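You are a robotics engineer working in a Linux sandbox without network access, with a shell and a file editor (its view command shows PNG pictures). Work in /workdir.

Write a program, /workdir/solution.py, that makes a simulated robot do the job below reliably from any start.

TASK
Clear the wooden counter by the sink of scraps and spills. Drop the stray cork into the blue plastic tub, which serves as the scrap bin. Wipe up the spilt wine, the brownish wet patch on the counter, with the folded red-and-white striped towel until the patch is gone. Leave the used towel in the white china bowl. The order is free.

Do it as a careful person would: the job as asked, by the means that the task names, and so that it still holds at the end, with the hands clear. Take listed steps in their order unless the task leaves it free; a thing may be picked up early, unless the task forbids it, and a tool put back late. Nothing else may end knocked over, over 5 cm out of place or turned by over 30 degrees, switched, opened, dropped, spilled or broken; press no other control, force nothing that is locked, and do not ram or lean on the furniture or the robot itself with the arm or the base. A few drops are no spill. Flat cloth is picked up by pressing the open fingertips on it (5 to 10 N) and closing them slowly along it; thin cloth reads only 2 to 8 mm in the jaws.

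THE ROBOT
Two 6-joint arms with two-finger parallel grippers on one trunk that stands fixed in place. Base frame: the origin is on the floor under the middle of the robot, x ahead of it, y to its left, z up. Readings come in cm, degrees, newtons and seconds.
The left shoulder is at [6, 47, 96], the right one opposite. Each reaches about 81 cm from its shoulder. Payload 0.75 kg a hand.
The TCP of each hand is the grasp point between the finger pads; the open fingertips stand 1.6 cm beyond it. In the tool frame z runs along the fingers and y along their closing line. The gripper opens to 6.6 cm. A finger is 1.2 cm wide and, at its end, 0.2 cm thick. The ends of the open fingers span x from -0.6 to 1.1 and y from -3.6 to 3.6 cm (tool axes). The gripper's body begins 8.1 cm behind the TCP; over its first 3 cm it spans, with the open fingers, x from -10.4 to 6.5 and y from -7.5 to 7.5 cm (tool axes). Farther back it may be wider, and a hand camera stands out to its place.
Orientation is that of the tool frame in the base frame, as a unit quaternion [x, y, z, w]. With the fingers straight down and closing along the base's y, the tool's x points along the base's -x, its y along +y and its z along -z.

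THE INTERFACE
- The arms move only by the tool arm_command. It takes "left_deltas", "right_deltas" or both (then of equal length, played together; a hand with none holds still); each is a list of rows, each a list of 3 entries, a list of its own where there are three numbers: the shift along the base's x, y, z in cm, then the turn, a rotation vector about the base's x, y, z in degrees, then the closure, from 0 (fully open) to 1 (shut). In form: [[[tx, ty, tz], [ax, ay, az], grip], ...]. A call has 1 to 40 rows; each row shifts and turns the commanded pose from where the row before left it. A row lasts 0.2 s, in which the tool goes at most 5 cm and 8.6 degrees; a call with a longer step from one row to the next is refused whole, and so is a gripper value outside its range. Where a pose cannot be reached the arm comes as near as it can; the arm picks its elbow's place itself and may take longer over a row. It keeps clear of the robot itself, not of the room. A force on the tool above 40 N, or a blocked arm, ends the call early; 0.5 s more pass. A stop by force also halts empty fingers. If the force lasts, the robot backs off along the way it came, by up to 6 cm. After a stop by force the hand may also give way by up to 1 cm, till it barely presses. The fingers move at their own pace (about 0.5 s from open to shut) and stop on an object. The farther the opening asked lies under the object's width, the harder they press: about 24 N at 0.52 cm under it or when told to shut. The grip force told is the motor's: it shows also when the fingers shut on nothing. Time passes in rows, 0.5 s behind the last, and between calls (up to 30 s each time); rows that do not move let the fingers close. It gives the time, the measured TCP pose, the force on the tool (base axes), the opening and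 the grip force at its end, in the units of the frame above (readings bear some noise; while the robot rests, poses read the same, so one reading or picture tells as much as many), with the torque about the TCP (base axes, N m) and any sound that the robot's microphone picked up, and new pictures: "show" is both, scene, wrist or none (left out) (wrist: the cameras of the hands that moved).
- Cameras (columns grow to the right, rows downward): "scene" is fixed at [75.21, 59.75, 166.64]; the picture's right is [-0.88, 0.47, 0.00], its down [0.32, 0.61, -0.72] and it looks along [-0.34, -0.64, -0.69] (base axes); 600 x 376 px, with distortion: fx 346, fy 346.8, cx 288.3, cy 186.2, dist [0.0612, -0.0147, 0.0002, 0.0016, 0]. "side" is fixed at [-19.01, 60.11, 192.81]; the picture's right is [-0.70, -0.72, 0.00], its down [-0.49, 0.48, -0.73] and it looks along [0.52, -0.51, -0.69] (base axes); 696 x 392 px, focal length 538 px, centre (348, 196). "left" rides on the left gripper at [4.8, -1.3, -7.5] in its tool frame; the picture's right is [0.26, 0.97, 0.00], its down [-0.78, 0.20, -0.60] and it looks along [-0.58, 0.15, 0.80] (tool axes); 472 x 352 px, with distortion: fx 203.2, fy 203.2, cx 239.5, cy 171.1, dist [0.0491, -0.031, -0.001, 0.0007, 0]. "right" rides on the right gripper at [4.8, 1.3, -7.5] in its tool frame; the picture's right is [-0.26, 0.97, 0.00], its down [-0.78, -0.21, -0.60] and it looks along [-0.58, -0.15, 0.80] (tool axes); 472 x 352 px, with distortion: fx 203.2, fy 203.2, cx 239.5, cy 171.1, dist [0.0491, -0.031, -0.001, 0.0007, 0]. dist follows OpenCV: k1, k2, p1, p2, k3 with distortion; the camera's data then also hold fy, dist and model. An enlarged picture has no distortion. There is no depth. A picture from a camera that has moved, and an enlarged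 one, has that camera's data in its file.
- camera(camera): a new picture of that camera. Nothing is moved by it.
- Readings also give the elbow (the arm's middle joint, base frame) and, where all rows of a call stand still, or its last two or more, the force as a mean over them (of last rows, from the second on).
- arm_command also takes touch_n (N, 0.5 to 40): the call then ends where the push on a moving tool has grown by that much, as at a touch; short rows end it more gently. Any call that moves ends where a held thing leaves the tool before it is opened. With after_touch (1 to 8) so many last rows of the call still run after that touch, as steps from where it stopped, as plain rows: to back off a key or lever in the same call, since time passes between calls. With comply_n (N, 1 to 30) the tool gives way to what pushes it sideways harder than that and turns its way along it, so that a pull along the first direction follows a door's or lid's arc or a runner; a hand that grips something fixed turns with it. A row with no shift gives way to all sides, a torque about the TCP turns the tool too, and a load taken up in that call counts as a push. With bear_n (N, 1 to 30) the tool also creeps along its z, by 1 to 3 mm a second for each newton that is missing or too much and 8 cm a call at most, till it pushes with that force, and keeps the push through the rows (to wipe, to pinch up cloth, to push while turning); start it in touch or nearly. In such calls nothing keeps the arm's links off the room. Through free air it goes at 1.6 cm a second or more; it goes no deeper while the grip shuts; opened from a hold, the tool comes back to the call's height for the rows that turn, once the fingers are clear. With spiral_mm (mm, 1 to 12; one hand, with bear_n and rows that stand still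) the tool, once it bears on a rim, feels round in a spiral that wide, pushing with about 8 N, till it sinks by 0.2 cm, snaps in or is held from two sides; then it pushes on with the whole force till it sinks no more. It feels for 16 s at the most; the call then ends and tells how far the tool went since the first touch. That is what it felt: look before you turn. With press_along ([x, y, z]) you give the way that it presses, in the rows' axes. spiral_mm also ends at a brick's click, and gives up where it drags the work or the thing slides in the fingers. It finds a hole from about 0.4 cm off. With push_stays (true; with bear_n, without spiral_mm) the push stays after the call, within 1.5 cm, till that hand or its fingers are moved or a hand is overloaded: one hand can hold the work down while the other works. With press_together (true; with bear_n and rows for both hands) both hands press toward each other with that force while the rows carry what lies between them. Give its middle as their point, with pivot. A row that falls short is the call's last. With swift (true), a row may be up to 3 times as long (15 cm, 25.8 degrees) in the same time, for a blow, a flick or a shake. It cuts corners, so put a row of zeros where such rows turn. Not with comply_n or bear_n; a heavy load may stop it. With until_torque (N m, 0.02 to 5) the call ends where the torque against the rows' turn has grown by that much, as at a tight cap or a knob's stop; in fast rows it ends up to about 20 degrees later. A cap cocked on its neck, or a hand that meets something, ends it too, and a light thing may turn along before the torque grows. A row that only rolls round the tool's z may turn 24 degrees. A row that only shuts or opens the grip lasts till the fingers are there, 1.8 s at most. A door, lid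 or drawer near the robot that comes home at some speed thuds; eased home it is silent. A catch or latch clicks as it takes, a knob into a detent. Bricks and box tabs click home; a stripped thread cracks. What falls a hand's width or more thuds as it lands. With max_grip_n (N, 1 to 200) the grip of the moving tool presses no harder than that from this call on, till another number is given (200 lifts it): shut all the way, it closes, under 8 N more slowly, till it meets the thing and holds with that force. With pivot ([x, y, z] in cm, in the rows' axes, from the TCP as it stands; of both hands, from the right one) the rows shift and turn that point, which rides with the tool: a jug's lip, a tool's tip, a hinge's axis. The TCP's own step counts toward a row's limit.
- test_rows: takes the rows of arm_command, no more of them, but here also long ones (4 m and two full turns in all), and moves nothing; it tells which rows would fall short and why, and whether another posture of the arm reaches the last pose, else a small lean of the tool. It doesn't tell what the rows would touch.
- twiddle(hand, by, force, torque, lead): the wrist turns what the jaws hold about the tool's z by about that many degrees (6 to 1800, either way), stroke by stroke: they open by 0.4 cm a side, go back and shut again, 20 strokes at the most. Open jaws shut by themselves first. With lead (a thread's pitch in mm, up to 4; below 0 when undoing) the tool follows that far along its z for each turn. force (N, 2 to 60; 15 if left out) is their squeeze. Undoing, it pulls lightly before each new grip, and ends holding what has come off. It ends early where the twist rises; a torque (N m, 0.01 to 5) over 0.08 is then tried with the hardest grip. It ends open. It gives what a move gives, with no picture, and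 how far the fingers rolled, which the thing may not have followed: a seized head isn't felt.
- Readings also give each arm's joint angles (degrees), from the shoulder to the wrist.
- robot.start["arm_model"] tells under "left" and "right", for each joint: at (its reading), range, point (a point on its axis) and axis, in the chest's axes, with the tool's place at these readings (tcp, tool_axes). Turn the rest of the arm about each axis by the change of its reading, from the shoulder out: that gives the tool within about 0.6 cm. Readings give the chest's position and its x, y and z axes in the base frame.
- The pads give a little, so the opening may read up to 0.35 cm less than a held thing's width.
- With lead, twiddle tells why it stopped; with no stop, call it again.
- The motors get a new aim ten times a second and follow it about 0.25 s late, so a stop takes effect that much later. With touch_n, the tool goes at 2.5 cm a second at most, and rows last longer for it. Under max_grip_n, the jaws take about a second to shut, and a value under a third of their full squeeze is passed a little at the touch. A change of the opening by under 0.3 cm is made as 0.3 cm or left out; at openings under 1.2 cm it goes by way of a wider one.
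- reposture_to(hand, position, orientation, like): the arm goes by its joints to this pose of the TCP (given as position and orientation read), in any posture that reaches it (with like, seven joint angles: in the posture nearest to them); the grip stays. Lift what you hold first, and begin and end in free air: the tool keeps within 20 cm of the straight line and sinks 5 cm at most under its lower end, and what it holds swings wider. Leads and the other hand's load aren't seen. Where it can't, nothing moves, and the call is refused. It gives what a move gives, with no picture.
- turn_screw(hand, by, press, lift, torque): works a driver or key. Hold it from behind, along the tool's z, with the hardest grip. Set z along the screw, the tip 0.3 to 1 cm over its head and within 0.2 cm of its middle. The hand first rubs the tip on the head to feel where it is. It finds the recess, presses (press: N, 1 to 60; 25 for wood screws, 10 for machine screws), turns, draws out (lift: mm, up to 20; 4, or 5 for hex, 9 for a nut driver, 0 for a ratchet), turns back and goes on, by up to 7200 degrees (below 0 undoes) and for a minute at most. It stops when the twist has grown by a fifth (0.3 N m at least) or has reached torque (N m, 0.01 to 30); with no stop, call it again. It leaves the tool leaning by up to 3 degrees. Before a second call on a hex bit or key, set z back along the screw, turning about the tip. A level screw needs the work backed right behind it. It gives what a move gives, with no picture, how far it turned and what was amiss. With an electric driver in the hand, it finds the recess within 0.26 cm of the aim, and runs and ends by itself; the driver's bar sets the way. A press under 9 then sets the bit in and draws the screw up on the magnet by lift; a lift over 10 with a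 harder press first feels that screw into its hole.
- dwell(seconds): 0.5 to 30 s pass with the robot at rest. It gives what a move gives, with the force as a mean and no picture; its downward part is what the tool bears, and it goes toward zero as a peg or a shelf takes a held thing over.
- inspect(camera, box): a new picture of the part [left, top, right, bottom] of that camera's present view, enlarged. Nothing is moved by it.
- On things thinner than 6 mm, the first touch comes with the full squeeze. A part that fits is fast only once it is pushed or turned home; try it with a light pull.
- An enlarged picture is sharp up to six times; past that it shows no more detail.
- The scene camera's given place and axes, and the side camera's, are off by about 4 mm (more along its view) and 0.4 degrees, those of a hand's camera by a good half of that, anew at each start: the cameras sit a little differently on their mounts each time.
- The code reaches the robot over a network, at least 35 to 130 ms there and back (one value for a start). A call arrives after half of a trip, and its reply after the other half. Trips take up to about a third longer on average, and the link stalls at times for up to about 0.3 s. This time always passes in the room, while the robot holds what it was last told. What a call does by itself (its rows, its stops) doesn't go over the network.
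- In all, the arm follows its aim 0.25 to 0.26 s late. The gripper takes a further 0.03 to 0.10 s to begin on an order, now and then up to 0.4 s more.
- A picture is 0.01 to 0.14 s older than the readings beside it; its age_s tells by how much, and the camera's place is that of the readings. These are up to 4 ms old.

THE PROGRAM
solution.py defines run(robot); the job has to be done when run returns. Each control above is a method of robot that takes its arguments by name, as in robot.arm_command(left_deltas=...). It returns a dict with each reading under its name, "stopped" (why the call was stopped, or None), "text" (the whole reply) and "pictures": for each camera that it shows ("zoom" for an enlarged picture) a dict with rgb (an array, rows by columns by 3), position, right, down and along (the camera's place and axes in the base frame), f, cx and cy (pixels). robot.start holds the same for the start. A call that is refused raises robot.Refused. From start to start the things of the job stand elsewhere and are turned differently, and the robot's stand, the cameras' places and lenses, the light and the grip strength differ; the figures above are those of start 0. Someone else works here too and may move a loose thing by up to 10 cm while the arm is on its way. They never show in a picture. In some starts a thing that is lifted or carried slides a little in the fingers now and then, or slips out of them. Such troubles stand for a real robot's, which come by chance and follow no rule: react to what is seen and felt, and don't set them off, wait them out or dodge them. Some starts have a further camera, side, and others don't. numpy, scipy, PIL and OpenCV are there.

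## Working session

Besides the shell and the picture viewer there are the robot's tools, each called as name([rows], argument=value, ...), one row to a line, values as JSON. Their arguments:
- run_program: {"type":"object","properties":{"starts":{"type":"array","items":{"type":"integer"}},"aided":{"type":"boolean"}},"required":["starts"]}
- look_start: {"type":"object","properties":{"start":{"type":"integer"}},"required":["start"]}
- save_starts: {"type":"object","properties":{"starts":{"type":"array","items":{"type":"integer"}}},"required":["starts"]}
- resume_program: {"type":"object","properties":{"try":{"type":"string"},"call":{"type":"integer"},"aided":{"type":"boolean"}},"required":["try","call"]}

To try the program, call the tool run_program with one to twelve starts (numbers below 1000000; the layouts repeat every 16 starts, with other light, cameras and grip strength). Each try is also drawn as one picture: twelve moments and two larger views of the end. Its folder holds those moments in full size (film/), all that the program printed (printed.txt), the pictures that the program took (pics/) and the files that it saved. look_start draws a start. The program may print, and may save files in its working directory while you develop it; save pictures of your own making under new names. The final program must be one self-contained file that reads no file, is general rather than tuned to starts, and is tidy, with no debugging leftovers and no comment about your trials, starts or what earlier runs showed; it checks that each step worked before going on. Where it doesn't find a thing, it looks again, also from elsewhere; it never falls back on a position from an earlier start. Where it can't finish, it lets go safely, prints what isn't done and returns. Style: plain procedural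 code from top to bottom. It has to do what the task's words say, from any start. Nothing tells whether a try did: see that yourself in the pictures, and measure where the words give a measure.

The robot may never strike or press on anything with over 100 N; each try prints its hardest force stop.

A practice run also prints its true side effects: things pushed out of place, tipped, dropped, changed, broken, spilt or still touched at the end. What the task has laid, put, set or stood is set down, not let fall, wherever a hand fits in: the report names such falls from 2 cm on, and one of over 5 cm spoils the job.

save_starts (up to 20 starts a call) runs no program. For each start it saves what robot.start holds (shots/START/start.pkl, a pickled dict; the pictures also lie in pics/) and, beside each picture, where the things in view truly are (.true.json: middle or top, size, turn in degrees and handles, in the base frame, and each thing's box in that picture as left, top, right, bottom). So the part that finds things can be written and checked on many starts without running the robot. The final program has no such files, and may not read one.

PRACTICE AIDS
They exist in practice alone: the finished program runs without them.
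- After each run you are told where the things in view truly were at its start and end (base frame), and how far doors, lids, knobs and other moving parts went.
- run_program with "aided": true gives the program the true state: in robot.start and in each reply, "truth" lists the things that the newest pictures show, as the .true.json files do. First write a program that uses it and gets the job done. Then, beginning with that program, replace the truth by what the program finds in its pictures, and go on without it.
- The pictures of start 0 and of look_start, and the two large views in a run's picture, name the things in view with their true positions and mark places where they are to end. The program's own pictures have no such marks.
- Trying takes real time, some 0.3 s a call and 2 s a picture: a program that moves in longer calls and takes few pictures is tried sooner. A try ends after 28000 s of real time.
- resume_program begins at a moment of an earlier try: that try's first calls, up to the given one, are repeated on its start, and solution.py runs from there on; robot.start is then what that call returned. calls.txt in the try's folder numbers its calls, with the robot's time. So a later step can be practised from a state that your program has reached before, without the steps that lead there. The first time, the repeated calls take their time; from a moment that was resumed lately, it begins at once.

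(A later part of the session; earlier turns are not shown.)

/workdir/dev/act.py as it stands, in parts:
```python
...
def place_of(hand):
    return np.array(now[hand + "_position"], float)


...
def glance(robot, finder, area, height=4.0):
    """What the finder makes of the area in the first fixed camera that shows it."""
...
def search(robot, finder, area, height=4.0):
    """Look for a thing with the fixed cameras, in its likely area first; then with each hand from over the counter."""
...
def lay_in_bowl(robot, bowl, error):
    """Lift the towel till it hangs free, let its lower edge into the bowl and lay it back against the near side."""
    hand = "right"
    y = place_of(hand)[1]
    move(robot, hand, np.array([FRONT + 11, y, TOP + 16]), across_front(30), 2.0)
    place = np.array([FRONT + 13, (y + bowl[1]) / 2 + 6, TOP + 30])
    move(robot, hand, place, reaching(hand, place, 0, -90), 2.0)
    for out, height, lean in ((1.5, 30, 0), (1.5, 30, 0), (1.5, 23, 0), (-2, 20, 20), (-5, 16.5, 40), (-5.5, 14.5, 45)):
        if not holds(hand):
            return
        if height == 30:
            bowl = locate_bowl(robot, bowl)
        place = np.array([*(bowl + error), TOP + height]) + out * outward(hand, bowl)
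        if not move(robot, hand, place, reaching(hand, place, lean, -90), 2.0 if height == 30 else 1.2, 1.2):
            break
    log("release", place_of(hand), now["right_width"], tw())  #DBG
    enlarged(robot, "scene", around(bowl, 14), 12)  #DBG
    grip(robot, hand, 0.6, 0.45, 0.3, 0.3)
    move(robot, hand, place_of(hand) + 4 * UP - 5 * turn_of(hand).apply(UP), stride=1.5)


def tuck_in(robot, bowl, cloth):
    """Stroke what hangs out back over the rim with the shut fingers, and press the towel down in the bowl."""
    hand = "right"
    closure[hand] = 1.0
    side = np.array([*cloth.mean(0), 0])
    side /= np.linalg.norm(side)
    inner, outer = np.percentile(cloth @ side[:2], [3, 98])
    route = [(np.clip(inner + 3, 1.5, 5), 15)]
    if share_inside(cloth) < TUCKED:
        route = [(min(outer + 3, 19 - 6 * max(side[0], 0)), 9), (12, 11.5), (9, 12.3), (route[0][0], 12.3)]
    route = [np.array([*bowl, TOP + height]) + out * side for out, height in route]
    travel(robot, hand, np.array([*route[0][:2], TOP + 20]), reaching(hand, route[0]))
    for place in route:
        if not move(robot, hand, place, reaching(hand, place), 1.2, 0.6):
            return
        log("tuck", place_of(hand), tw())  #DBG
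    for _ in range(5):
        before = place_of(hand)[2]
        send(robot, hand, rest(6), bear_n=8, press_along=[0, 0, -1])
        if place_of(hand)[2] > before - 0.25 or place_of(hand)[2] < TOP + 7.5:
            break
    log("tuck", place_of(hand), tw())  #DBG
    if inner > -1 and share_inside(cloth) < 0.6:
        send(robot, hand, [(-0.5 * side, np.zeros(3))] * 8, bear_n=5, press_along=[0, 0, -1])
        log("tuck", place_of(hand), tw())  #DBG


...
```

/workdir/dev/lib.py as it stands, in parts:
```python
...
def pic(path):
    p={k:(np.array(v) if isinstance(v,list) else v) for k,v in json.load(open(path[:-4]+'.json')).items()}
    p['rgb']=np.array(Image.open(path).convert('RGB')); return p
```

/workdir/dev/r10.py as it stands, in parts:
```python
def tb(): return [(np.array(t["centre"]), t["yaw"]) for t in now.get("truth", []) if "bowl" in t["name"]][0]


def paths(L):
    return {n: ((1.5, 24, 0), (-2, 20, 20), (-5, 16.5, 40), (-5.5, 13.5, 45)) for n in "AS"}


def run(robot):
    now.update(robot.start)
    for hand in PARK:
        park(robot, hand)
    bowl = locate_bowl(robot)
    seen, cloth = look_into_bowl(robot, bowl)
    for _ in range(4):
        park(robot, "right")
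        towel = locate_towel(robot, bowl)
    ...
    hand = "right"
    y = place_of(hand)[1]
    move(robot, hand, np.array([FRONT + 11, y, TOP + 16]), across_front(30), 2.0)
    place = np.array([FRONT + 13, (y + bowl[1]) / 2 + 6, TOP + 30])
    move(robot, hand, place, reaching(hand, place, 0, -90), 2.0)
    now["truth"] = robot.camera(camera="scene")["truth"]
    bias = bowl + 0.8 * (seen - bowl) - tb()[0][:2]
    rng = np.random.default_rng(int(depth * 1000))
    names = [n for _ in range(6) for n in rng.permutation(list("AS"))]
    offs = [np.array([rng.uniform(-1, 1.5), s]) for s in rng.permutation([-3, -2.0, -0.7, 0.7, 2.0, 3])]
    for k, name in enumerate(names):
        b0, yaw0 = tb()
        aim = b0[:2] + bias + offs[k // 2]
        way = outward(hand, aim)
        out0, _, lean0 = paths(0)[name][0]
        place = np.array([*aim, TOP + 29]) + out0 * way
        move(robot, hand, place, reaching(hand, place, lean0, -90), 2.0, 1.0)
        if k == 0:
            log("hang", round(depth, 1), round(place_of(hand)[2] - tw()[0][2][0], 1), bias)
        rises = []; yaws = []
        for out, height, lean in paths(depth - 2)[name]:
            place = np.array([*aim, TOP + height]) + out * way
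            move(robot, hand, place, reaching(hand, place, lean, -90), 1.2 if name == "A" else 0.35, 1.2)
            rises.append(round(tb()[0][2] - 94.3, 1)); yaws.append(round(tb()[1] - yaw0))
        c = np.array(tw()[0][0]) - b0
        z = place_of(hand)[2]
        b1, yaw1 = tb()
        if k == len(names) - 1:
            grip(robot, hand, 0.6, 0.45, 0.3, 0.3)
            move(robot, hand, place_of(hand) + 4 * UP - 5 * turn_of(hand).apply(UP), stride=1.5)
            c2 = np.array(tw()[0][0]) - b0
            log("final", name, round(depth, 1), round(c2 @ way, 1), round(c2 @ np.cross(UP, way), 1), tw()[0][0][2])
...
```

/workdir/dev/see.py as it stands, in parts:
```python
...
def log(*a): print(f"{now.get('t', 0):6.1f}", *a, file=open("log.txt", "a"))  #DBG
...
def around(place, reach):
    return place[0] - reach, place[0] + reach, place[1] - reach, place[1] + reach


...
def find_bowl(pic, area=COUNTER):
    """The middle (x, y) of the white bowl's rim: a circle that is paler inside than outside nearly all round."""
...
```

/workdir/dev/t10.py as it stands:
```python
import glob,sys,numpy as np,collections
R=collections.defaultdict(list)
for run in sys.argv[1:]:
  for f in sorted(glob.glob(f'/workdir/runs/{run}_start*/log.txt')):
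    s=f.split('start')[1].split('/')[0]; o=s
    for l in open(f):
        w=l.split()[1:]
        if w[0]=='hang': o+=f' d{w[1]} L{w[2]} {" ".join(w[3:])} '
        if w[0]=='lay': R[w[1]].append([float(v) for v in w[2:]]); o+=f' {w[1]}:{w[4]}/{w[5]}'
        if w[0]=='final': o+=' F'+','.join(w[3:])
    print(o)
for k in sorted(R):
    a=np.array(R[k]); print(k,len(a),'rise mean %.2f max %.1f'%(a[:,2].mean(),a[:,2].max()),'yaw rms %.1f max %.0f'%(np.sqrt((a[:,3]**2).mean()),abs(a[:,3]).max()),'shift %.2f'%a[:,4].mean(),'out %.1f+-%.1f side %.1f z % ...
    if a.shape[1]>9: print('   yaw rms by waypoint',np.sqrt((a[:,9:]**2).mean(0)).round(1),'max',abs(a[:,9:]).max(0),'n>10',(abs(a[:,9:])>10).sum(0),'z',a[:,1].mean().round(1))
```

run_program(starts=[2022,2038,2016,2032,2021,2004,2007,2008,2024,2012,2028,2044], aided=true)

```text
start 2022: the program ran to its end; ended at 306 s after 195 calls; force stops 0; side effects: white bowl was pushed out of place; clean towel was laid on the spill, not wiped over it; picture: runs/039_start2022/film.png
truly, at the start (base frame, cm): cork middle [41.0, 24.3, 91.3], turned -104.0 degrees; food tub middle [68.9, 12.3, 94.0], turned -137.0 degrees; folded tea towel middle [44.5, -7.2, 90.8], turned 123.0 degrees; china bowl middle [42.0, -30.0, 94.3], turned -90.0 degrees
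truly, at the end (base frame, cm): cork middle [41.0, 24.3, 91.3], turned -104.0 degrees; food tub middle [68.9, 12.3, 94.0], turned -137.0 degrees; folded tea towel middle [37.0, -26.2, 95.5], turned 152.0 degrees; china bowl middle [38.1, -27.6, 94.3], turned -171.0 degrees

start 2038: the program ran to its end; ended at 313 s after 210 calls; force stops 0; side effects: clean towel was laid on the spill, not wiped over it; picture: runs/039_start2038/film.png
truly, at the start (base frame, cm): cork middle [41.0, 24.3, 91.3], turned -104.0 degrees; food tub middle [68.9, 12.3, 94.0], turned -137.0 degrees; folded tea towel middle [44.5, -7.2, 90.8], turned 123.0 degrees; china bowl middle [42.0, -30.0, 94.3], turned -90.0 degrees
truly, at the end (base frame, cm): cork middle [41.0, 24.3, 91.3], turned -104.0 degrees; food tub middle [68.9, 12.3, 94.0], turned -137.0 degrees; folded tea towel middle [41.6, -30.0, 95.1], turned 140.0 degrees; china bowl middle [43.2, -29.9, 94.3], turned -72.0 degrees

start 2016: the program ran to its end; ended at 274 s after 178 calls; force stops 0; side effects: none; picture: runs/039_start2016/film.png
truly, at the start (base frame, cm): cork middle [55.1, 32.9, 91.3], turned -58.0 degrees; food tub middle [74.5, 21.7, 94.0], turned -111.0 degrees; folded tea towel middle [40.7, 1.2, 90.8], turned -33.0 degrees; china bowl middle [43.7, -25.0, 94.3], turned -90.0 degrees; bagged parcel middle [65.1, -38.3, 98.0], turned -90.0 degrees
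truly, at the end (base frame, cm): cork middle [55.1, 32.9, 91.3], turned -58.0 degrees; food tub middle [74.5, 21.7, 94.0], turned -111.0 degrees; folded tea towel middle [39.9, -22.4, 96.0], turned -6.0 degrees; china bowl middle [43.7, -25.0, 94.3], turned -83.0 degrees

start 2032: the program ran to its end; ended at 274 s after 180 calls; force stops 0; side effects: none; picture: runs/039_start2032/film.png
truly, at the start (base frame, cm): cork middle [55.1, 32.9, 91.3], turned -58.0 degrees; food tub middle [74.5, 21.7, 94.0], turned -111.0 degrees; folded tea towel middle [40.7, 1.2, 90.8], turned -33.0 degrees; china bowl middle [43.7, -25.0, 94.3], turned -90.0 degrees; bagged parcel middle [65.1, -38.3, 98.0], turned -90.0 degrees
truly, at the end (base frame, cm): cork middle [55.1, 32.9, 91.3], turned -58.0 degrees; food tub middle [74.5, 21.7, 94.0], turned -111.0 degrees; folded tea towel middle [42.4, -27.4, 98.1], turned 34.0 degrees; china bowl middle [42.5, -25.5, 94.3], turned -97.0 degrees

start 2021: the program ran to its end; ended at 168 s after 116 calls; force stops 0; side effects: none; picture: runs/039_start2021/film.png
truly, at the start (base frame, cm): cork middle [44.7, 7.8, 91.3], turned 88.0 degrees; food tub middle [65.7, 14.1, 94.0], turned 107.0 degrees; folded tea towel middle [42.3, -14.1, 90.8], turned 89.0 degrees; china bowl middle [40.0, -37.0, 94.3], turned -90.0 degrees
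truly, at the end (base frame, cm): cork middle [44.7, 7.8, 91.3], turned 88.0 degrees; food tub middle [65.7, 14.1, 94.0], turned 107.0 degrees; folded tea towel middle [41.7, -35.6, 96.1], turned 80.0 degrees; china bowl middle [40.0, -37.0, 94.3], turned -90.0 degrees

start 2004: the program ran to its end; ended at 281 s after 174 calls; force stops 0; side effects: none; picture: runs/039_start2004/film.png
truly, at the start (base frame, cm): cork middle [40.5, 18.3, 91.3], turned 179.0 degrees; food tub middle [70.6, 11.2, 94.0], turned 149.0 degrees; folded tea towel middle [39.3, -7.7, 90.8], turned -95.0 degrees; china bowl middle [41.2, -35.0, 94.3], turned -90.0 degrees
truly, at the end (base frame, cm): cork middle [40.5, 18.3, 91.3], turned 179.0 degrees; food tub middle [70.6, 11.2, 94.0], turned 149.0 degrees; folded tea towel middle [39.6, -36.1, 96.5], turned -86.0 degrees; china bowl middle [41.2, -34.9, 94.3], turned -114.0 degrees

start 2007: the program ran to its end; ended at 288 s after 184 calls; force stops 0; side effects: none; picture: runs/039_start2007/film.png
truly, at the start (base frame, cm): cork middle [36.1, 20.1, 91.3], turned -48.0 degrees; food tub middle [69.8, 15.5, 94.0], turned 75.0 degrees; folded tea towel middle [38.5, -13.1, 90.8], turned 65.0 degrees; china bowl middle [40.0, -35.8, 94.3], turned -90.0 degrees
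truly, at the end (base frame, cm): cork middle [36.1, 20.1, 91.3], turned -48.0 degrees; food tub middle [69.8, 15.5, 94.0], turned 75.0 degrees; folded tea towel middle [38.0, -34.0, 95.6], turned 115.0 degrees; china bowl middle [39.5, -34.3, 94.3], turned -94.0 degrees

start 2008: the program ran to its end; ended at 309 s after 190 calls; force stops 0; side effects: none; picture: runs/039_start2008/film.png
truly, at the start (base frame, cm): cork middle [38.3, 23.4, 91.3], turned 162.0 degrees; food tub middle [74.7, 18.6, 94.0], turned 133.0 degrees; folded tea towel middle [41.0, -12.2, 90.8], turned 79.0 degrees; china bowl middle [39.1, -35.0, 94.3], turned -90.0 degrees
truly, at the end (base frame, cm): cork middle [38.3, 23.4, 91.3], turned 162.0 degrees; food tub middle [74.7, 18.6, 94.0], turned 133.0 degrees; folded tea towel middle [37.1, -32.7, 97.3], turned 63.0 degrees; china bowl middle [38.6, -34.4, 94.3], turned -101.0 degrees

start 2024: the program ran to its end; ended at 310 s after 200 calls; force stops 0; side effects: none; picture: runs/039_start2024/film.png
truly, at the start (base frame, cm): cork middle [38.3, 23.4, 91.3], turned 162.0 degrees; food tub middle [74.7, 18.6, 94.0], turned 133.0 degrees; folded tea towel middle [41.0, -12.2, 90.8], turned 79.0 degrees; china bowl middle [39.1, -35.0, 94.3], turned -90.0 degrees
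truly, at the end (base frame, cm): cork middle [38.3, 23.4, 91.3], turned 162.0 degrees; food tub middle [74.7, 18.6, 94.0], turned 133.0 degrees; folded tea towel middle [38.3, -35.4, 96.8], turned 102.0 degrees; china bowl middle [39.0, -34.6, 94.3], turned -84.0 degrees

start 2012: the program ran to its end; ended at 300 s after 191 calls; force stops 0; side effects: none; picture: runs/039_start2012/film.png
truly, at the start (base frame, cm): cork middle [51.5, 33.9, 91.3], turned -67.0 degrees; food tub middle [73.7, 26.1, 94.0], turned -166.0 degrees; folded tea towel middle [43.4, 2.2, 90.8], turned -69.0 degrees; china bowl middle [41.6, -25.0, 94.3], turned -90.0 degrees; bagged parcel middle [63.0, -38.3, 98.0], turned -90.0 degrees
truly, at the end (base frame, cm): cork middle [51.5, 33.9, 91.3], turned -67.0 degrees; food tub middle [73.7, 26.1, 94.0], turned -166.0 degrees; folded tea towel middle [38.1, -27.1, 97.0], turned 0.0 degrees; china bowl middle [40.8, -25.2, 94.3], turned -73.0 degrees

start 2028: the program ran to its end; ended at 330 s after 210 calls; force stops 0; side effects: clean towel was laid on the spill, not wiped over it; picture: runs/039_start2028/film.png
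truly, at the start (base frame, cm): cork middle [51.5, 33.9, 91.3], turned -67.0 degrees; food tub middle [73.7, 26.1, 94.0], turned -166.0 degrees; folded tea towel middle [43.4, 2.2, 90.8], turned -69.0 degrees; china bowl middle [41.6, -25.0, 94.3], turned -90.0 degrees; bagged parcel middle [63.0, -38.3, 98.0], turned -90.0 degrees
truly, at the end (base frame, cm): cork middle [51.5, 33.9, 91.3], turned -67.0 degrees; food tub middle [73.7, 26.1, 94.0], turned -166.0 degrees; folded tea towel middle [40.9, -25.4, 95.3], turned -32.0 degrees; china bowl middle [42.1, -24.7, 94.3], turned -91.0 degrees

start 2044: the program ran to its end; ended at 301 s after 193 calls; force stops 0; side effects: none; picture: runs/039_start2044/film.png
truly, at the start (base frame, cm): cork middle [51.5, 33.9, 91.3], turned -67.0 degrees; food tub middle [73.7, 26.1, 94.0], turned -166.0 degrees; folded tea towel middle [43.4, 2.2, 90.8], turned -69.0 degrees; china bowl middle [41.6, -25.0, 94.3], turned -90.0 degrees; bagged parcel middle [63.0, -38.3, 98.0], turned -90.0 degrees
truly, at the end (base frame, cm): cork middle [51.5, 33.9, 91.3], turned -67.0 degrees; food tub middle [73.7, 26.1, 94.0], turned -166.0 degrees; folded tea towel middle [39.2, -24.1, 96.9], turned -38.0 degrees; china bowl middle [41.2, -25.1, 94.3], turned -82.0 degrees
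```

```bash
cd /workdir && python3 dev/t10.py 039
```

```text
2004 d17.6 L17.2 [ 0.4 -0.2]  S:0.0/0 A:0.0/3 S:0.0/0 A:0.0/-5 S:0.0/-2 A:0.0/-1 S:0.0/0 A:0.0/0 A:0.0/0 S:0.0/0 S:0.3/-19 F-2.0,-0.7,96.5 A:0.0/-2
2007 d19.6 L18.5 [ 1. -1.2]  A:0.0/0 S:0.0/0 S:0.0/0 A:0.0/0 S:0.0/0 A:0.0/1 S:0.8/-5 A:0.8/-4 A:0.0/-5 S:0.0/1 A:0.2/-7 F-1.2,0.8,95.6 S:0.3/1
2008 d18.1 L17.6 [-0.6 -0.6]  A:0.0/0 S:0.3/-20 S:0.0/3 A:0.1/3 A:0.1/12 S:0.0/0 A:0.0/0 S:0.0/0 S:0.0/0 A:0.0/0 S:0.0/-7 F-0.7,2.2,97.3 A:0.1/1
2012 d20.0 L17.6 [-1. 0.4]  A:0.0/0 S:0.0/0 A:0.0/0 S:0.0/0 S:0.0/15 A:0.0/0 S:0.0/1 A:0.0/0 A:0.0/1 S:0.0/1 S:0.0/0 F-3.3,-0.2,97.0 A:0.0/0
2016 d21.4 L18.5 [-0.5 0. ]  S:0.0/0 A:0.0/0 S:0.0/0 A:0.0/0 S:0.0/0 A:0.0/0 A:0.0/0 S:0.0/0 S:0.0/5 A:0.0/0 S:0.0/0 F-1.7,4.3,96.0 A:0.0/0
2021 d16.4 L19.4 [-1.9 1. ]  A:0.0/0 S:0.0/0 A:0.0/0
2022 d20.6 L18.6 [-0.8 1.4]  S:0.4/0 A:0.4/1 S:0.0/0 A:0.2/-2 A:0.0/-20 S:0.0/-7 S:0.0/0 A:0.0/2 A:1.2/-11 S:0.5/-6 S:0.6/-15 F-0.3,2.2,95.5 A:0.9/-8
2024 d18.3 L17.5 [-1. -1.]  A:0.4/-1 S:0.3/-2 S:0.2/-1 A:0.0/0 S:0.0/0 A:0.0/0 S:0.7/1 A:0.0/0 A:0.0/0 S:0.3/1 A:0.0/0 F-0.9,-0.6,96.8 S:0.0/0
2028 d20.1 L17.2 [-0.6 -0.4]  S:0.0/0 A:0.0/0 A:0.0/0 S:0.0/0 A:0.0/1 S:0.0/1 S:0.0/4 A:0.1/-8 S:0.0/0 A:0.0/0 S:0.0/0 F-1.4,-0.0,95.3 A:0.0/0
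2032 d21.0 L18.2 [-0.1 0.2]  S:0.0/0 A:0.0/0 S:0.0/0 A:0.0/0 A:0.0/0 S:0.0/0 A:0.0/0 S:0.0/0 S:0.0/0 A:0.0/-5 S:0.0/7 F-1.6,-2.0,98.1 A:0.4/-3
2038 d21.1 L19.3 [-0.1 0.8]  A:0.0/0 S:0.0/0 S:0.0/0 A:0.0/0 S:0.0/5 A:0.0/2 S:0.0/4 A:0.0/5 S:0.1/0 A:0.1/0 A:0.0/0 F-1.5,0.6,95.1 S:0.0/0
2044 d19.8 L17.4 [-0.9 0.2]  S:0.0/1 A:0.0/0 S:0.0/0 A:0.0/0 S:0.0/6 A:0.0/0 A:0.0/0 S:0.0/0 S:0.0/0 A:0.0/0 A:0.0/0 F-1.0,1.9,96.9 S:0.0/0
A 68 rise mean 0.07 max 1.2 yaw rms 3.9 max 20 shift 0.21 out -0.8+-1.8 side 0.4 z 99.2
   yaw rms by waypoint [0.  1.1 1.7 3.9] max [ 0.  8.  8. 20.] n>10 [0 0 0 3] z 104.3
S 67 rise mean 0.07 max 0.8 yaw rms 4.8 max 20 shift 0.22 out -0.8+-1.8 side 0.3 z 99.3
   yaw rms by waypoint [0.  0.7 2.2 4.8] max [ 0.  5. 12. 20.] n>10 [0 0 1 4] z 104.4
```

```bash
cd /workdir && python3 - <<'E'
import sys,glob,time
sys.path.insert(0,'dev')
from lib import pic
exec(open('dev/see.py').read())
for d,c in (('031_start2022',(41,-28.75)),('038_start2027',(41,-36.5))):
    o=[]
    for f in sorted(glob.glob(f'runs/{d}/pics/*_zoom.png'))[-8:]:
        t=time.time(); b=find_bowl(pic(f),around(c,14)); o.append(None if b is None else b.tolist())
    print(d,o,round(time.time()-t,2))
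E
python3 - <<'E'
s=open('/workdir/dev/r10.py').read()
a=s.index('def paths(L):'); b=s.index('def run(robot):')
s=s[:a]+'''def paths(L):
    return {n: ((1.5, 24, 0), (-2, 20, 20), (-3.5, 18.2, 30), (-5, 16.5, 40), (-5.2, 15.5, 42), (-5.4, 14.5, 44), (-5.5, 13.5, 45)) for n in "A"}


'''+s[b:]
s=s.replace('''names = [n for _ in range(6) for n in rng.permutation(list("AS"))]''','''names = "A" * 6''').replace("offs[k // 2]","offs[k]")
s=s.replace('''-90), 1.2 if name == "A" else 0.35, 1.2)
''','''-90), 1.2, 0.8)
            if height <= 20:
                est = glance(robot, find_bowl, around(bowl, 15), 9)
                log("est", k, height, round(place_of(hand)[2], 1), *((0, 0) if est is None else est), *(tb()[0] - b0).round(1), round(tb()[1] - yaw0))
''')
open('/workdir/dev/r11.py','w').write(s)
E
cat dev/see.py dev/act.py dev/r11.py > solution.py; python3 -c "import ast;ast.parse(open('/workdir/solution.py').read())"
```

```text
031_start2022 [[41.0, -28.75], [41.0, -28.75], [41.0, -28.25], [41.25, -28.0], [41.0, -28.0], [41.0, -28.0], [40.75, -26.75], [40.25, -25.0]] 0.02
038_start2027 [[41.0, -36.25], [41.0, -36.0], [41.5, -35.25], [41.25, -35.5], [41.0, -35.75], [41.5, -35.75], [41.75, -35.5], [42.0, -35.25]] 0.03
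```

run_program(starts=[2022,2038,2016,2027,2021,2004,2007,2008,2010,2012,2017,2003], aided=true)

```text
start 2022: the program ran to its end; ended at 223 s after 209 calls; force stops 0; side effects: clean towel was laid on the spill, not wiped over it; picture: runs/040_start2022/film.png
truly, at the start (base frame, cm): cork middle [41.0, 24.3, 91.3], turned -104.0 degrees; food tub middle [68.9, 12.3, 94.0], turned -137.0 degrees; folded tea towel middle [44.5, -7.2, 90.8], turned 123.0 degrees; china bowl middle [42.0, -30.0, 94.3], turned -90.0 degrees
truly, at the end (base frame, cm): cork middle [41.0, 24.3, 91.3], turned -104.0 degrees; food tub middle [68.9, 12.3, 94.0], turned -137.0 degrees; folded tea towel middle [42.4, -32.6, 96.7], turned 157.0 degrees; china bowl middle [42.4, -27.5, 94.3], turned -72.0 degrees

start 2038: the program ran to its end; ended at 205 s after 208 calls; force stops 0; side effects: clean towel was laid on the spill, not wiped over it; picture: runs/040_start2038/film.png
truly, at the start (base frame, cm): cork middle [41.0, 24.3, 91.3], turned -104.0 degrees; food tub middle [68.9, 12.3, 94.0], turned -137.0 degrees; folded tea towel middle [44.5, -7.2, 90.8], turned 123.0 degrees; china bowl middle [42.0, -30.0, 94.3], turned -90.0 degrees
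truly, at the end (base frame, cm): cork middle [41.0, 24.3, 91.3], turned -104.0 degrees; food tub middle [68.9, 12.3, 94.0], turned -137.0 degrees; folded tea towel middle [44.1, -29.5, 95.9], turned 149.0 degrees; china bowl middle [45.0, -21.9, 94.3], turned -77.0 degrees

start 2016: the program ran to its end; ended at 174 s after 178 calls; force stops 0; side effects: none; picture: runs/040_start2016/film.png
truly, at the start (base frame, cm): cork middle [55.1, 32.9, 91.3], turned -58.0 degrees; food tub middle [74.5, 21.7, 94.0], turned -111.0 degrees; folded tea towel middle [40.7, 1.2, 90.8], turned -33.0 degrees; china bowl middle [43.7, -25.0, 94.3], turned -90.0 degrees; bagged parcel middle [65.1, -38.3, 98.0], turned -90.0 degrees
truly, at the end (base frame, cm): cork middle [55.1, 32.9, 91.3], turned -58.0 degrees; food tub middle [74.5, 21.7, 94.0], turned -111.0 degrees; folded tea towel middle [42.8, -23.2, 97.1], turned -11.0 degrees; china bowl middle [41.8, -24.2, 94.3], turned -120.0 degrees

start 2027: the program ran to its end; ended at 191 s after 192 calls; force stops 3, the hardest at 40 N; side effects: clean towel was laid on the spill, not wiped over it; picture: runs/040_start2027/film.png
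truly, at the start (base frame, cm): cork middle [33.7, 8.9, 91.3], turned 117.0 degrees; food tub middle [66.3, 19.9, 94.0], turned 5.0 degrees; folded tea towel middle [39.5, -10.6, 90.8], turned 139.0 degrees; china bowl middle [40.0, -36.9, 94.3], turned -90.0 degrees
truly, at the end (base frame, cm): cork middle [33.7, 8.9, 91.3], turned 117.0 degrees; food tub middle [66.3, 19.9, 94.0], turned 5.0 degrees; folded tea towel middle [40.8, -37.3, 98.0], turned -152.0 degrees; china bowl middle [38.6, -36.8, 94.3], turned -90.0 degrees

start 2021: the program ran to its end; ended at 224 s after 208 calls; force stops 0; side effects: none; picture: runs/040_start2021/film.png
truly, at the start (base frame, cm): cork middle [44.7, 7.8, 91.3], turned 88.0 degrees; food tub middle [65.7, 14.1, 94.0], turned 107.0 degrees; folded tea towel middle [42.3, -14.1, 90.8], turned 89.0 degrees; china bowl middle [40.0, -37.0, 94.3], turned -90.0 degrees
truly, at the end (base frame, cm): cork middle [44.7, 7.8, 91.3], turned 88.0 degrees; food tub middle [65.7, 14.1, 94.0], turned 107.0 degrees; folded tea towel middle [37.1, -38.0, 97.0], turned 99.0 degrees; china bowl middle [40.0, -37.1, 94.3], turned -90.0 degrees

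start 2004: the program ran to its end; ended at 188 s after 178 calls; force stops 0; side effects: none; picture: runs/040_start2004/film.png
truly, at the start (base frame, cm): cork middle [40.5, 18.3, 91.3], turned 179.0 degrees; food tub middle [70.6, 11.2, 94.0], turned 149.0 degrees; folded tea towel middle [39.3, -7.7, 90.8], turned -95.0 degrees; china bowl middle [41.2, -35.0, 94.3], turned -90.0 degrees
truly, at the end (base frame, cm): cork middle [40.5, 18.3, 91.3], turned 179.0 degrees; food tub middle [70.6, 11.2, 94.0], turned 149.0 degrees; folded tea towel middle [39.9, -34.5, 96.3], turned -69.0 degrees; china bowl middle [40.0, -36.3, 94.3], turned -101.0 degrees

start 2007: the program ran to its end; ended at 195 s after 190 calls; force stops 0; side effects: none; picture: runs/040_start2007/film.png
truly, at the start (base frame, cm): cork middle [36.1, 20.1, 91.3], turned -48.0 degrees; food tub middle [69.8, 15.5, 94.0], turned 75.0 degrees; folded tea towel middle [38.5, -13.1, 90.8], turned 65.0 degrees; china bowl middle [40.0, -35.8, 94.3], turned -90.0 degrees
truly, at the end (base frame, cm): cork middle [36.1, 20.1, 91.3], turned -48.0 degrees; food tub middle [69.8, 15.5, 94.0], turned 75.0 degrees; folded tea towel middle [38.1, -36.2, 96.9], turned 93.0 degrees; china bowl middle [39.7, -35.2, 94.3], turned -101.0 degrees

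start 2008: the program ran to its end; ended at 213 s after 194 calls; force stops 0; side effects: none; picture: runs/040_start2008/film.png
truly, at the start (base frame, cm): cork middle [38.3, 23.4, 91.3], turned 162.0 degrees; food tub middle [74.7, 18.6, 94.0], turned 133.0 degrees; folded tea towel middle [41.0, -12.2, 90.8], turned 79.0 degrees; china bowl middle [39.1, -35.0, 94.3], turned -90.0 degrees
truly, at the end (base frame, cm): cork middle [38.3, 23.4, 91.3], turned 162.0 degrees; food tub middle [74.7, 18.6, 94.0], turned 133.0 degrees; folded tea towel middle [37.8, -39.1, 95.9], turned 93.0 degrees; china bowl middle [38.8, -35.4, 94.3], turned -84.0 degrees

start 2010: the program ran to its end; ended at 183 s after 178 calls; force stops 0; side effects: clean towel was laid on the spill, not wiped over it; picture: runs/040_start2010/film.png
truly, at the start (base frame, cm): cork middle [55.9, 23.9, 91.3], turned -88.0 degrees; food tub middle [67.7, 8.6, 94.0], turned -154.0 degrees; folded tea towel middle [39.7, -6.3, 90.8], turned -57.0 degrees; china bowl middle [40.0, -32.9, 94.3], turned -90.0 degrees; bagged parcel middle [61.4, -46.2, 98.0], turned -90.0 degrees
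truly, at the end (base frame, cm): cork middle [55.9, 23.9, 91.3], turned -88.0 degrees; food tub middle [67.7, 8.6, 94.0], turned -154.0 degrees; folded tea towel middle [38.7, -29.4, 96.5], turned -39.0 degrees; china bowl middle [39.2, -34.1, 94.3], turned -65.0 degrees

start 2012: the program ran to its end; ended at 205 s after 193 calls; force stops 0; side effects: none; picture: runs/040_start2012/film.png
truly, at the start (base frame, cm): cork middle [51.5, 33.9, 91.3], turned -67.0 degrees; food tub middle [73.7, 26.1, 94.0], turned -166.0 degrees; folded tea towel middle [43.4, 2.2, 90.8], turned -69.0 degrees; china bowl middle [41.6, -25.0, 94.3], turned -90.0 degrees; bagged parcel middle [63.0, -38.3, 98.0], turned -90.0 degrees
truly, at the end (base frame, cm): cork middle [51.5, 33.9, 91.3], turned -67.0 degrees; food tub middle [73.7, 26.1, 94.0], turned -166.0 degrees; folded tea towel middle [39.8, -27.8, 97.2], turned -65.0 degrees; china bowl middle [41.9, -24.9, 94.3], turned -76.0 degrees

start 2017: the program ran to its end; ended at 177 s after 179 calls; force stops 0; side effects: clean towel was laid on the spill, not wiped over it; picture: runs/040_start2017/film.png
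truly, at the start (base frame, cm): cork middle [43.0, 13.6, 91.3], turned 167.0 degrees; food tub middle [73.5, 24.6, 94.0], turned 67.0 degrees; folded tea towel middle [38.6, -4.9, 90.8], turned -36.0 degrees; china bowl middle [40.0, -28.4, 94.3], turned -90.0 degrees
truly, at the end (base frame, cm): cork middle [43.0, 13.6, 91.3], turned 167.0 degrees; food tub middle [73.5, 24.6, 94.0], turned 67.0 degrees; folded tea towel middle [39.0, -29.4, 96.5], turned -1.0 degrees; china bowl middle [39.9, -28.3, 94.3], turned -91.0 degrees

start 2003: the program ran to its end; ended at 210 s after 192 calls; force stops 0; side effects: none; picture: runs/040_start2003/film.png
truly, at the start (base frame, cm): cork middle [41.6, 13.6, 91.3], turned -131.0 degrees; food tub middle [69.5, 15.7, 94.0], turned -16.0 degrees; folded tea towel middle [43.1, -8.5, 90.8], turned 93.0 degrees; china bowl middle [40.0, -36.8, 94.3], turned -90.0 degrees
truly, at the end (base frame, cm): cork middle [41.6, 13.6, 91.3], turned -131.0 degrees; food tub middle [69.5, 15.7, 94.0], turned -16.0 degrees; folded tea towel middle [36.5, -38.1, 96.8], turned 110.0 degrees; china bowl middle [40.0, -36.8, 94.3], turned -89.0 degrees
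```

```bash
cd /workdir && cat > dev/t12.py <<'E'
import glob,sys,numpy as np,collections
for f in sorted(glob.glob(f'/workdir/runs/{sys.argv[1]}_start*/log.txt')):
    T=collections.defaultdict(list)
    for l in open(f):
        w=l.split()[1:]
        if w and w[0]=='est': T[w[1]].append([float(v) for v in w[2:]])
    quiet=[]
    for k,a in T.items():
        a=np.array(a); d=np.linalg.norm(a[:,2:4]-a[0,2:4],axis=1)
        if abs(a[:,7]).max()>=5 or a[:,6].max()>=0.3: print(f.split('start')[1][:4],k,'seen',d.round(1).tolist(),'yaw',a[:,7].astype(int).tolist(),'rise',a[:,6].max())
        else: quiet.append(round(d.max(),1))
    print(f.split('start')[1][:4],'quiet',[float(q) for q in quiet],'z',a[:,1].tolist())
E
python3 dev/t12.py 040
```

```text
2003 3 seen [0.0, 0.0, 0.2, 1.0, 1.5, 1.5] yaw [0, 0, 0, 0, 0, -1] rise 0.4
2003 quiet [3.3, 0.2, 0.9, 2.5, 1.0] z [110.2, 108.2, 106.6, 105.6, 104.6, 104.0]
2004 0 seen [0.0, 0.2, 0.2, 0.9, 1.2, 1.2] yaw [0, -2, -4, -5, -6, -6] rise 0.0
2004 1 seen [0.0, 0.7, 0.4, 0.2, 0.9, 2.0] yaw [0, 0, 0, -1, -3, -6] rise 0.5
2004 4 seen [0.0, 0.4, 0.9, 0.6, 0.4, 0.8] yaw [0, 0, 0, 0, -2, -8] rise 0.0
2004 quiet [2.5, 4.0, 1.5] z [110.1, 108.2, 106.4, 105.6, 104.6, 103.5]
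2007 4 seen [0.0, 0.2, 0.0, 0.6, 0.0, 0.6] yaw [0, 0, 0, 0, 0, -7] rise 0.0
2007 quiet [0.6, 0.9, 0.6, 0.4, 0.4] z [110.1, 108.3, 106.5, 105.6, 104.5, 103.7]
2008 0 seen [0.0, 0.2, 0.8, 0.4, 0.8, 1.2] yaw [7, 7, 7, 7, 7, 7] rise 0.0
2008 quiet [0.8, 0.8, 0.5, 0.8, 2.3] z [110.1, 108.2, 106.5, 105.6, 104.5, 103.5]
2010 2 seen [0.0, 0.2, 0.2, 0.6, 2.3, 2.1] yaw [0, 0, 0, 9, 9, 10] rise 0.6
2010 3 seen [0.0, 0.2, 0.2, 0.8, 1.8, 4.1] yaw [0, 0, 8, 8, 8, 7] rise 0.9
2010 5 seen [0.0, 0.6, 0.2, 0.2, 0.0, 2.1] yaw [0, 0, 0, 0, 0, 1] rise 0.3
2010 quiet [0.8, 1.0, 1.5] z [110.1, 108.3, 106.5, 105.6, 104.5, 103.8]
2012 2 seen [0.0, 0.2, 0.0, 0.4, 0.4, 0.8] yaw [0, 0, 0, 0, 0, 9] rise 0.0
2012 quiet [0.5, 0.2, 0.8, 0.8, 0.7] z [110.2, 108.2, 106.6, 105.6, 104.7, 104.2]
2016 1 seen [0.0, 0.0, 0.2, 1.6, 1.1, 2.2] yaw [0, 0, 0, -3, -11, -13] rise 0.1
2016 5 seen [0.0, 0.7, 0.7, 1.9, 2.1, 2.4] yaw [0, 0, 0, -4, -8, -18] rise 0.2
2016 quiet [1.6, 0.6, 0.6, 2.2] z [110.1, 108.3, 106.7, 106.2, 105.3, 103.5]
2017 quiet [0.6, 0.8, 0.6, 0.6, 0.5, 0.4] z [110.1, 108.4, 106.6, 105.6, 105.3, 103.8]
2021 quiet [1.8, 2.1, 1.2, 0.0, 1.8, 1.8] z [110.1, 108.2, 106.6, 105.6, 104.4, 103.8]
2022 1 seen [0.0, 0.4, 1.8, 1.8, 2.2, 3.1] yaw [0, 1, 1, 1, -12, -20] rise 0.2
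2022 2 seen [0.0, 2.0, 2.5, 3.6, 3.7, 3.5] yaw [1, 1, 23, 38, 40, 38] rise 0.1
2022 5 seen [0.0, 0.2, 0.6, 0.6, 0.0, 1.3] yaw [0, 0, 0, 1, 2, 5] rise 0.4
2022 quiet [0.7, 0.8, 1.8] z [110.2, 108.3, 106.6, 105.8, 105.2, 104.3]
2027 2 seen [0.0, 0.0, 0.5, 0.5, 1.0, 0.6] yaw [0, 0, 0, 0, 5, 10] rise 0.3
2027 5 seen [0.0, 0.2, 0.5, 0.5, 0.6, 1.6] yaw [-3, -3, -3, -3, -3, -11] rise 0.0
2027 quiet [0.6, 0.2, 0.2, 1.2] z [110.0, 108.6, 107.0, 106.2, 105.5, 104.1]
2038 2 seen [0.0, 0.0, 50.5, 50.8, 50.8, 50.9] yaw [0, 0, 13, 13, 13, 13] rise 0.0
2038 quiet [2.1, 51.5, 2.2, 1.8, 2.7] z [110.1, 108.9, 106.5, 105.5, 104.5, 103.5]
```

```bash
cd /workdir && grep -h -B2 STOP runs/040_start2027/log.txt | cut -c1-230; grep -h -B1 STOP runs/037_start2016/log.txt | cut -c1-230; python3 - <<'E'
s=open('dev/act.py').read()
s=s.replace("(-2, 20, 20), (-5, 16.5, 40), (-5.5, 14.5, 45)):","(-2, 20, 20), (-4.5, 16.5, 38)):")
s=s.replace("            tuck_in(robot, bowl, cloth)\n","            tuck_in(robot, (bowl + seen) / 2, cloth)\n")
open('dev/act.py','w').write(s)
E
cat > dev/r12.py <<'E'


def bin_cork(robot): return True
E
cat > dev/t13.py <<'E'
import re,glob,sys,numpy as np
for run in sys.argv[1:]:
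  for f in sorted(glob.glob(f'/workdir/runs/{run}_start*/log.txt')):
    L=open(f).read().splitlines(); b=[l for l in L if ' bowl ' in l and '[([' in l]
    tr=lambda l:[(np.array(eval(a)),float(y)) for a,y in re.findall(r'\(\[([^\]]*)\], (-?[\d.]+)',l)]
    b0=tr(b[0])[-1]; o=f.split('start')[1].split('/')[0]+' d%.1f'%float([l for l in L if ' stand out ' in l][-1].split()[5])
    for l in b[1:]:
        t=tr(l); o+=' | in%s yaw%+.0f sh%.1f'%(re.search(r'\] (\d\.\d+) ',l).group(1),t[-1][1]-b0[1],np.linalg.norm(t[-1][0]-b0[0]))
        if len(t)>1: o+=' off%.1f z%.1f'%(np.linalg.norm((t[0][0]-t[1][0])[:2]),t[0][0][2])
    print(o, 'STOP'*sum('STOP' in l for l in L), L[-1].split()[-1])
E
cat dev/see.py dev/act.py dev/r12.py > solution.py; grep -n "16.5, 38" solution.py
```

```text
 142.4 est 3 15.5 105.5 40.75 -36.25 0.0 0.0 0.0 0
 143.2 est 3 14.5 105.1 40.75 -36.25 0.0 0.0 0.0 0
 147.3 STOP right 147.3 [ 35.5 -38.7 104.6] stopped in row 2 (right hand): the force on the tool passed its limit at 40 N (the readings are from after the stop); the commanded pose is now the me
--
 176.0 est 5 16.5 107.0 41.0 -35.75 0.2 0.1 0.0 -3
 176.8 est 5 15.5 106.2 41.0 -35.75 0.2 0.1 0.0 -3
 181.7 STOP right 181.7 [ 36.7 -37.4 105.5] stopped in row 1 (right hand): the force on the tool passed its limit at 40 N (the readings are from after the stop); the commanded pose is now the me
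 181.7 est 5 14.5 105.5 40.75 -35.75 0.1 0.1 0.0 -3
 184.9 STOP right 184.9 [ 36.6 -37.4 104.1] stopped in row 2 (right hand): the force on the tool passed its limit at 40 N (the readings are from after the stop); the commanded pose is now the me
 182.9 lay H 21.4 105.0 0.3 25 1.3 -0.5 2.3 98.1 1.65
 192.3 STOP right 192.3 [ 41.8 -25.3 106. ] stopped in row 2 (right hand): the force on the tool passed its limit at 40 N (the readings are from after the stop); the commanded pose is now the me
713:    for out, height, lean in ((1.5, 30, 0), (1.5, 30, 0), (1.5, 23, 0), (-2, 20, 20), (-4.5, 16.5, 38)):
```

run_program(starts=[2022,2027,2016,2033,2021,2036,2023,2024,2025,2042,2044,2015], aided=true)

```text
start 2022: the program ran to its end; ended at 179 s after 119 calls; force stops 0; side effects: none; picture: runs/041_start2022/film.png
truly, at the start (base frame, cm): cork middle [41.0, 24.3, 91.3], turned -104.0 degrees; food tub middle [68.9, 12.3, 94.0], turned -137.0 degrees; folded tea towel middle [44.5, -7.2, 90.8], turned 123.0 degrees; china bowl middle [42.0, -30.0, 94.3], turned -90.0 degrees
truly, at the end (base frame, cm): cork middle [41.0, 24.3, 91.3], turned -104.0 degrees; food tub middle [68.9, 12.3, 94.0], turned -137.0 degrees; folded tea towel middle [39.9, -30.8, 96.0], turned -155.0 degrees; china bowl middle [41.4, -29.6, 94.3], turned -97.0 degrees
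truly, parts that move: cold tap turns from 0 (shut) to 90 (open) degrees: 0 at the start, 0 to 0 on the way, 0 at the end

start 2027: the program ran to its end; ended at 197 s after 136 calls; force stops 0; side effects: none; picture: runs/041_start2027/film.png
truly, at the start (base frame, cm): cork middle [33.7, 8.9, 91.3], turned 117.0 degrees; food tub middle [66.3, 19.9, 94.0], turned 5.0 degrees; folded tea towel middle [39.5, -10.6, 90.8], turned 139.0 degrees; china bowl middle [40.0, -36.9, 94.3], turned -90.0 degrees
truly, at the end (base frame, cm): cork middle [33.7, 8.9, 91.3], turned 117.0 degrees; food tub middle [66.3, 19.9, 94.0], turned 5.0 degrees; folded tea towel middle [38.2, -37.6, 95.0], turned -162.0 degrees; china bowl middle [39.9, -36.9, 94.3], turned -91.0 degrees
truly, parts that move: cold tap turns from 0 (shut) to 90 (open) degrees: 0 at the start, 0 to 0 on the way, 0 at the end

start 2016: the program ran to its end; ended at 181 s after 124 calls; force stops 0; side effects: none; picture: runs/041_start2016/film.png
truly, at the start (base frame, cm): cork middle [55.1, 32.9, 91.3], turned -58.0 degrees; food tub middle [74.5, 21.7, 94.0], turned -111.0 degrees; folded tea towel middle [40.7, 1.2, 90.8], turned -33.0 degrees; china bowl middle [43.7, -25.0, 94.3], turned -90.0 degrees; bagged parcel middle [65.1, -38.3, 98.0], turned -90.0 degrees
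truly, at the end (base frame, cm): cork middle [55.1, 32.9, 91.3], turned -58.0 degrees; food tub middle [74.5, 21.7, 94.0], turned -111.0 degrees; folded tea towel middle [41.1, -27.0, 95.4], turned 31.0 degrees; china bowl middle [43.7, -25.0, 94.3], turned -90.0 degrees
truly, parts that move: cold tap turns from 0 (shut) to 90 (open) degrees: 0 at the start, 0 to 0 on the way, 0 at the end

start 2033: the program ran to its end; ended at 201 s after 138 calls; force stops 0; side effects: none; picture: runs/041_start2033/film.png
truly, at the start (base frame, cm): cork middle [43.0, 13.6, 91.3], turned 167.0 degrees; food tub middle [73.5, 24.6, 94.0], turned 67.0 degrees; folded tea towel middle [38.6, -4.9, 90.8], turned -36.0 degrees; china bowl middle [40.0, -28.4, 94.3], turned -90.0 degrees
truly, at the end (base frame, cm): cork middle [53.5, 30.8, 91.3], turned 158.0 degrees; food tub middle [73.5, 24.6, 94.0], turned 67.0 degrees; folded tea towel middle [38.2, -29.4, 96.0], turned 4.0 degrees; china bowl middle [40.0, -28.5, 94.3], turned -88.0 degrees
truly, parts that move: cold tap turns from 0 (shut) to 90 (open) degrees: 0 at the start, 0 to 0 on the way, 0 at the end

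start 2021: the program ran to its end; ended at 220 s after 153 calls; force stops 0; side effects: none; picture: runs/041_start2021/film.png
truly, at the start (base frame, cm): cork middle [44.7, 7.8, 91.3], turned 88.0 degrees; food tub middle [65.7, 14.1, 94.0], turned 107.0 degrees; folded tea towel middle [42.3, -14.1, 90.8], turned 89.0 degrees; china bowl middle [40.0, -37.0, 94.3], turned -90.0 degrees
truly, at the end (base frame, cm): cork middle [44.8, 19.8, 91.3], turned 104.0 degrees; food tub middle [65.7, 14.1, 94.0], turned 107.0 degrees; folded tea towel middle [39.0, -38.7, 96.2], turned 113.0 degrees; china bowl middle [40.0, -37.0, 94.3], turned -90.0 degrees
truly, parts that move: cold tap turns from 0 (shut) to 90 (open) degrees: 0 at the start, 0 to 0 on the way, 0 at the end

start 2036: the program ran to its end; ended at 212 s after 144 calls; force stops 0; side effects: none; picture: runs/041_start2036/film.png
truly, at the start (base frame, cm): cork middle [40.5, 18.3, 91.3], turned 179.0 degrees; food tub middle [70.6, 11.2, 94.0], turned 149.0 degrees; folded tea towel middle [39.3, -7.7, 90.8], turned -95.0 degrees; china bowl middle [41.2, -35.0, 94.3], turned -90.0 degrees
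truly, at the end (base frame, cm): cork middle [39.8, 18.2, 91.3], turned 174.0 degrees; food tub middle [70.6, 11.2, 94.0], turned 149.0 degrees; folded tea towel middle [41.3, -35.4, 96.3], turned -35.0 degrees; china bowl middle [41.2, -35.0, 94.3], turned -90.0 degrees
truly, parts that move: cold tap turns from 0 (shut) to 90 (open) degrees: 0 at the start, 0 to 0 on the way, 0 at the end

start 2023: the program ran to its end; ended at 202 s after 134 calls; force stops 0; side effects: none; picture: runs/041_start2023/film.png
truly, at the start (base frame, cm): cork middle [36.1, 20.1, 91.3], turned -48.0 degrees; food tub middle [69.8, 15.5, 94.0], turned 75.0 degrees; folded tea towel middle [38.5, -13.1, 90.8], turned 65.0 degrees; china bowl middle [40.0, -35.8, 94.3], turned -90.0 degrees
truly, at the end (base frame, cm): cork middle [36.1, 20.1, 91.3], turned -48.0 degrees; food tub middle [69.8, 15.5, 94.0], turned 75.0 degrees; folded tea towel middle [39.0, -38.1, 95.9], turned 76.0 degrees; china bowl middle [40.0, -35.8, 94.3], turned -90.0 degrees
truly, parts that move: cold tap turns from 0 (shut) to 90 (open) degrees: 0 at the start, 0 to 0 on the way, 0 at the end

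start 2024: the program ran to its end; ended at 221 s after 157 calls; force stops 0; side effects: none; picture: runs/041_start2024/film.png
truly, at the start (base frame, cm): cork middle [38.3, 23.4, 91.3], turned 162.0 degrees; food tub middle [74.7, 18.6, 94.0], turned 133.0 degrees; folded tea towel middle [41.0, -12.2, 90.8], turned 79.0 degrees; china bowl middle [39.1, -35.0, 94.3], turned -90.0 degrees
truly, at the end (base frame, cm): cork middle [38.3, 23.4, 91.3], turned 162.0 degrees; food tub middle [74.7, 18.6, 94.0], turned 133.0 degrees; folded tea towel middle [36.5, -35.9, 97.0], turned 96.0 degrees; china bowl middle [38.6, -35.2, 94.3], turned -79.0 degrees
truly, parts that move: cold tap turns from 0 (shut) to 90 (open) degrees: 0 at the start, 0 to 0 on the way, 0 at the end

start 2025: the program ran to its end; ended at 207 s after 136 calls; force stops 0; side effects: none; picture: runs/041_start2025/film.png
truly, at the start (base frame, cm): cork middle [51.3, 18.2, 91.3], turned 65.0 degrees; food tub middle [66.2, 20.3, 94.0], turned -26.0 degrees; folded tea towel middle [40.2, -14.4, 90.8], turned 90.0 degrees; china bowl middle [40.0, -38.5, 94.3], turned -90.0 degrees
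truly, at the end (base frame, cm): cork middle [50.3, 21.8, 91.3], turned 80.0 degrees; food tub middle [66.2, 20.3, 94.0], turned -26.0 degrees; folded tea towel middle [38.6, -39.2, 96.0], turned 103.0 degrees; china bowl middle [39.9, -38.6, 94.3], turned -89.0 degrees
truly, parts that move: cold tap turns from 0 (shut) to 90 (open) degrees: 0 at the start, 0 to 0 on the way, 0 at the end

start 2042: the program ran to its end; ended at 203 s after 143 calls; force stops 0; side effects: none; picture: runs/041_start2042/film.png
truly, at the start (base frame, cm): cork middle [55.9, 23.9, 91.3], turned -88.0 degrees; food tub middle [67.7, 8.6, 94.0], turned -154.0 degrees; folded tea towel middle [39.7, -6.3, 90.8], turned -57.0 degrees; china bowl middle [40.0, -32.9, 94.3], turned -90.0 degrees; bagged parcel middle [61.4, -46.2, 98.0], turned -90.0 degrees
truly, at the end (base frame, cm): cork middle [56.6, 25.0, 91.3], turned -89.0 degrees; food tub middle [67.7, 8.6, 94.0], turned -154.0 degrees; folded tea towel middle [37.9, -32.7, 95.8], turned -8.0 degrees; china bowl middle [40.3, -32.9, 94.3], turned -89.0 degrees
truly, parts that move: cold tap turns from 0 (shut) to 90 (open) degrees: 0 at the start, 0 to 0 on the way, 0 at the end

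start 2044: the program ran to its end; ended at 181 s after 122 calls; force stops 0; side effects: none; picture: runs/041_start2044/film.png
truly, at the start (base frame, cm): cork middle [51.5, 33.9, 91.3], turned -67.0 degrees; food tub middle [73.7, 26.1, 94.0], turned -166.0 degrees; folded tea towel middle [43.4, 2.2, 90.8], turned -69.0 degrees; china bowl middle [41.6, -25.0, 94.3], turned -90.0 degrees; bagged parcel middle [63.0, -38.3, 98.0], turned -90.0 degrees
truly, at the end (base frame, cm): cork middle [51.5, 33.9, 91.3], turned -67.0 degrees; food tub middle [73.7, 26.1, 94.0], turned -166.0 degrees; folded tea towel middle [41.0, -26.8, 97.0], turned -14.0 degrees; china bowl middle [41.6, -25.0, 94.3], turned -90.0 degrees
truly, parts that move: cold tap turns from 0 (shut) to 90 (open) degrees: 0 at the start, 0 to 0 on the way, 0 at the end

start 2015: the program ran to its end; ended at 173 s after 119 calls; force stops 0; side effects: none; picture: runs/041_start2015/film.png
truly, at the start (base frame, cm): cork middle [36.5, 26.7, 91.3], turned 4.0 degrees; food tub middle [71.6, 21.7, 94.0], turned 95.0 degrees; folded tea towel middle [38.2, -2.5, 90.8], turned 130.0 degrees; china bowl middle [42.9, -30.0, 94.3], turned -90.0 degrees; bagged parcel middle [64.3, -43.3, 98.0], turned -90.0 degrees
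truly, at the end (base frame, cm): cork middle [36.5, 26.7, 91.3], turned 4.0 degrees; food tub middle [71.6, 21.7, 94.0], turned 95.0 degrees; folded tea towel middle [42.2, -27.9, 95.8], turned 159.0 degrees; china bowl middle [42.8, -30.1, 94.3], turned -90.0 degrees
truly, parts that move: cold tap turns from 0 (shut) to 90 (open) degrees: 0 at the start, 0 to 0 on the way, 0 at the end
```

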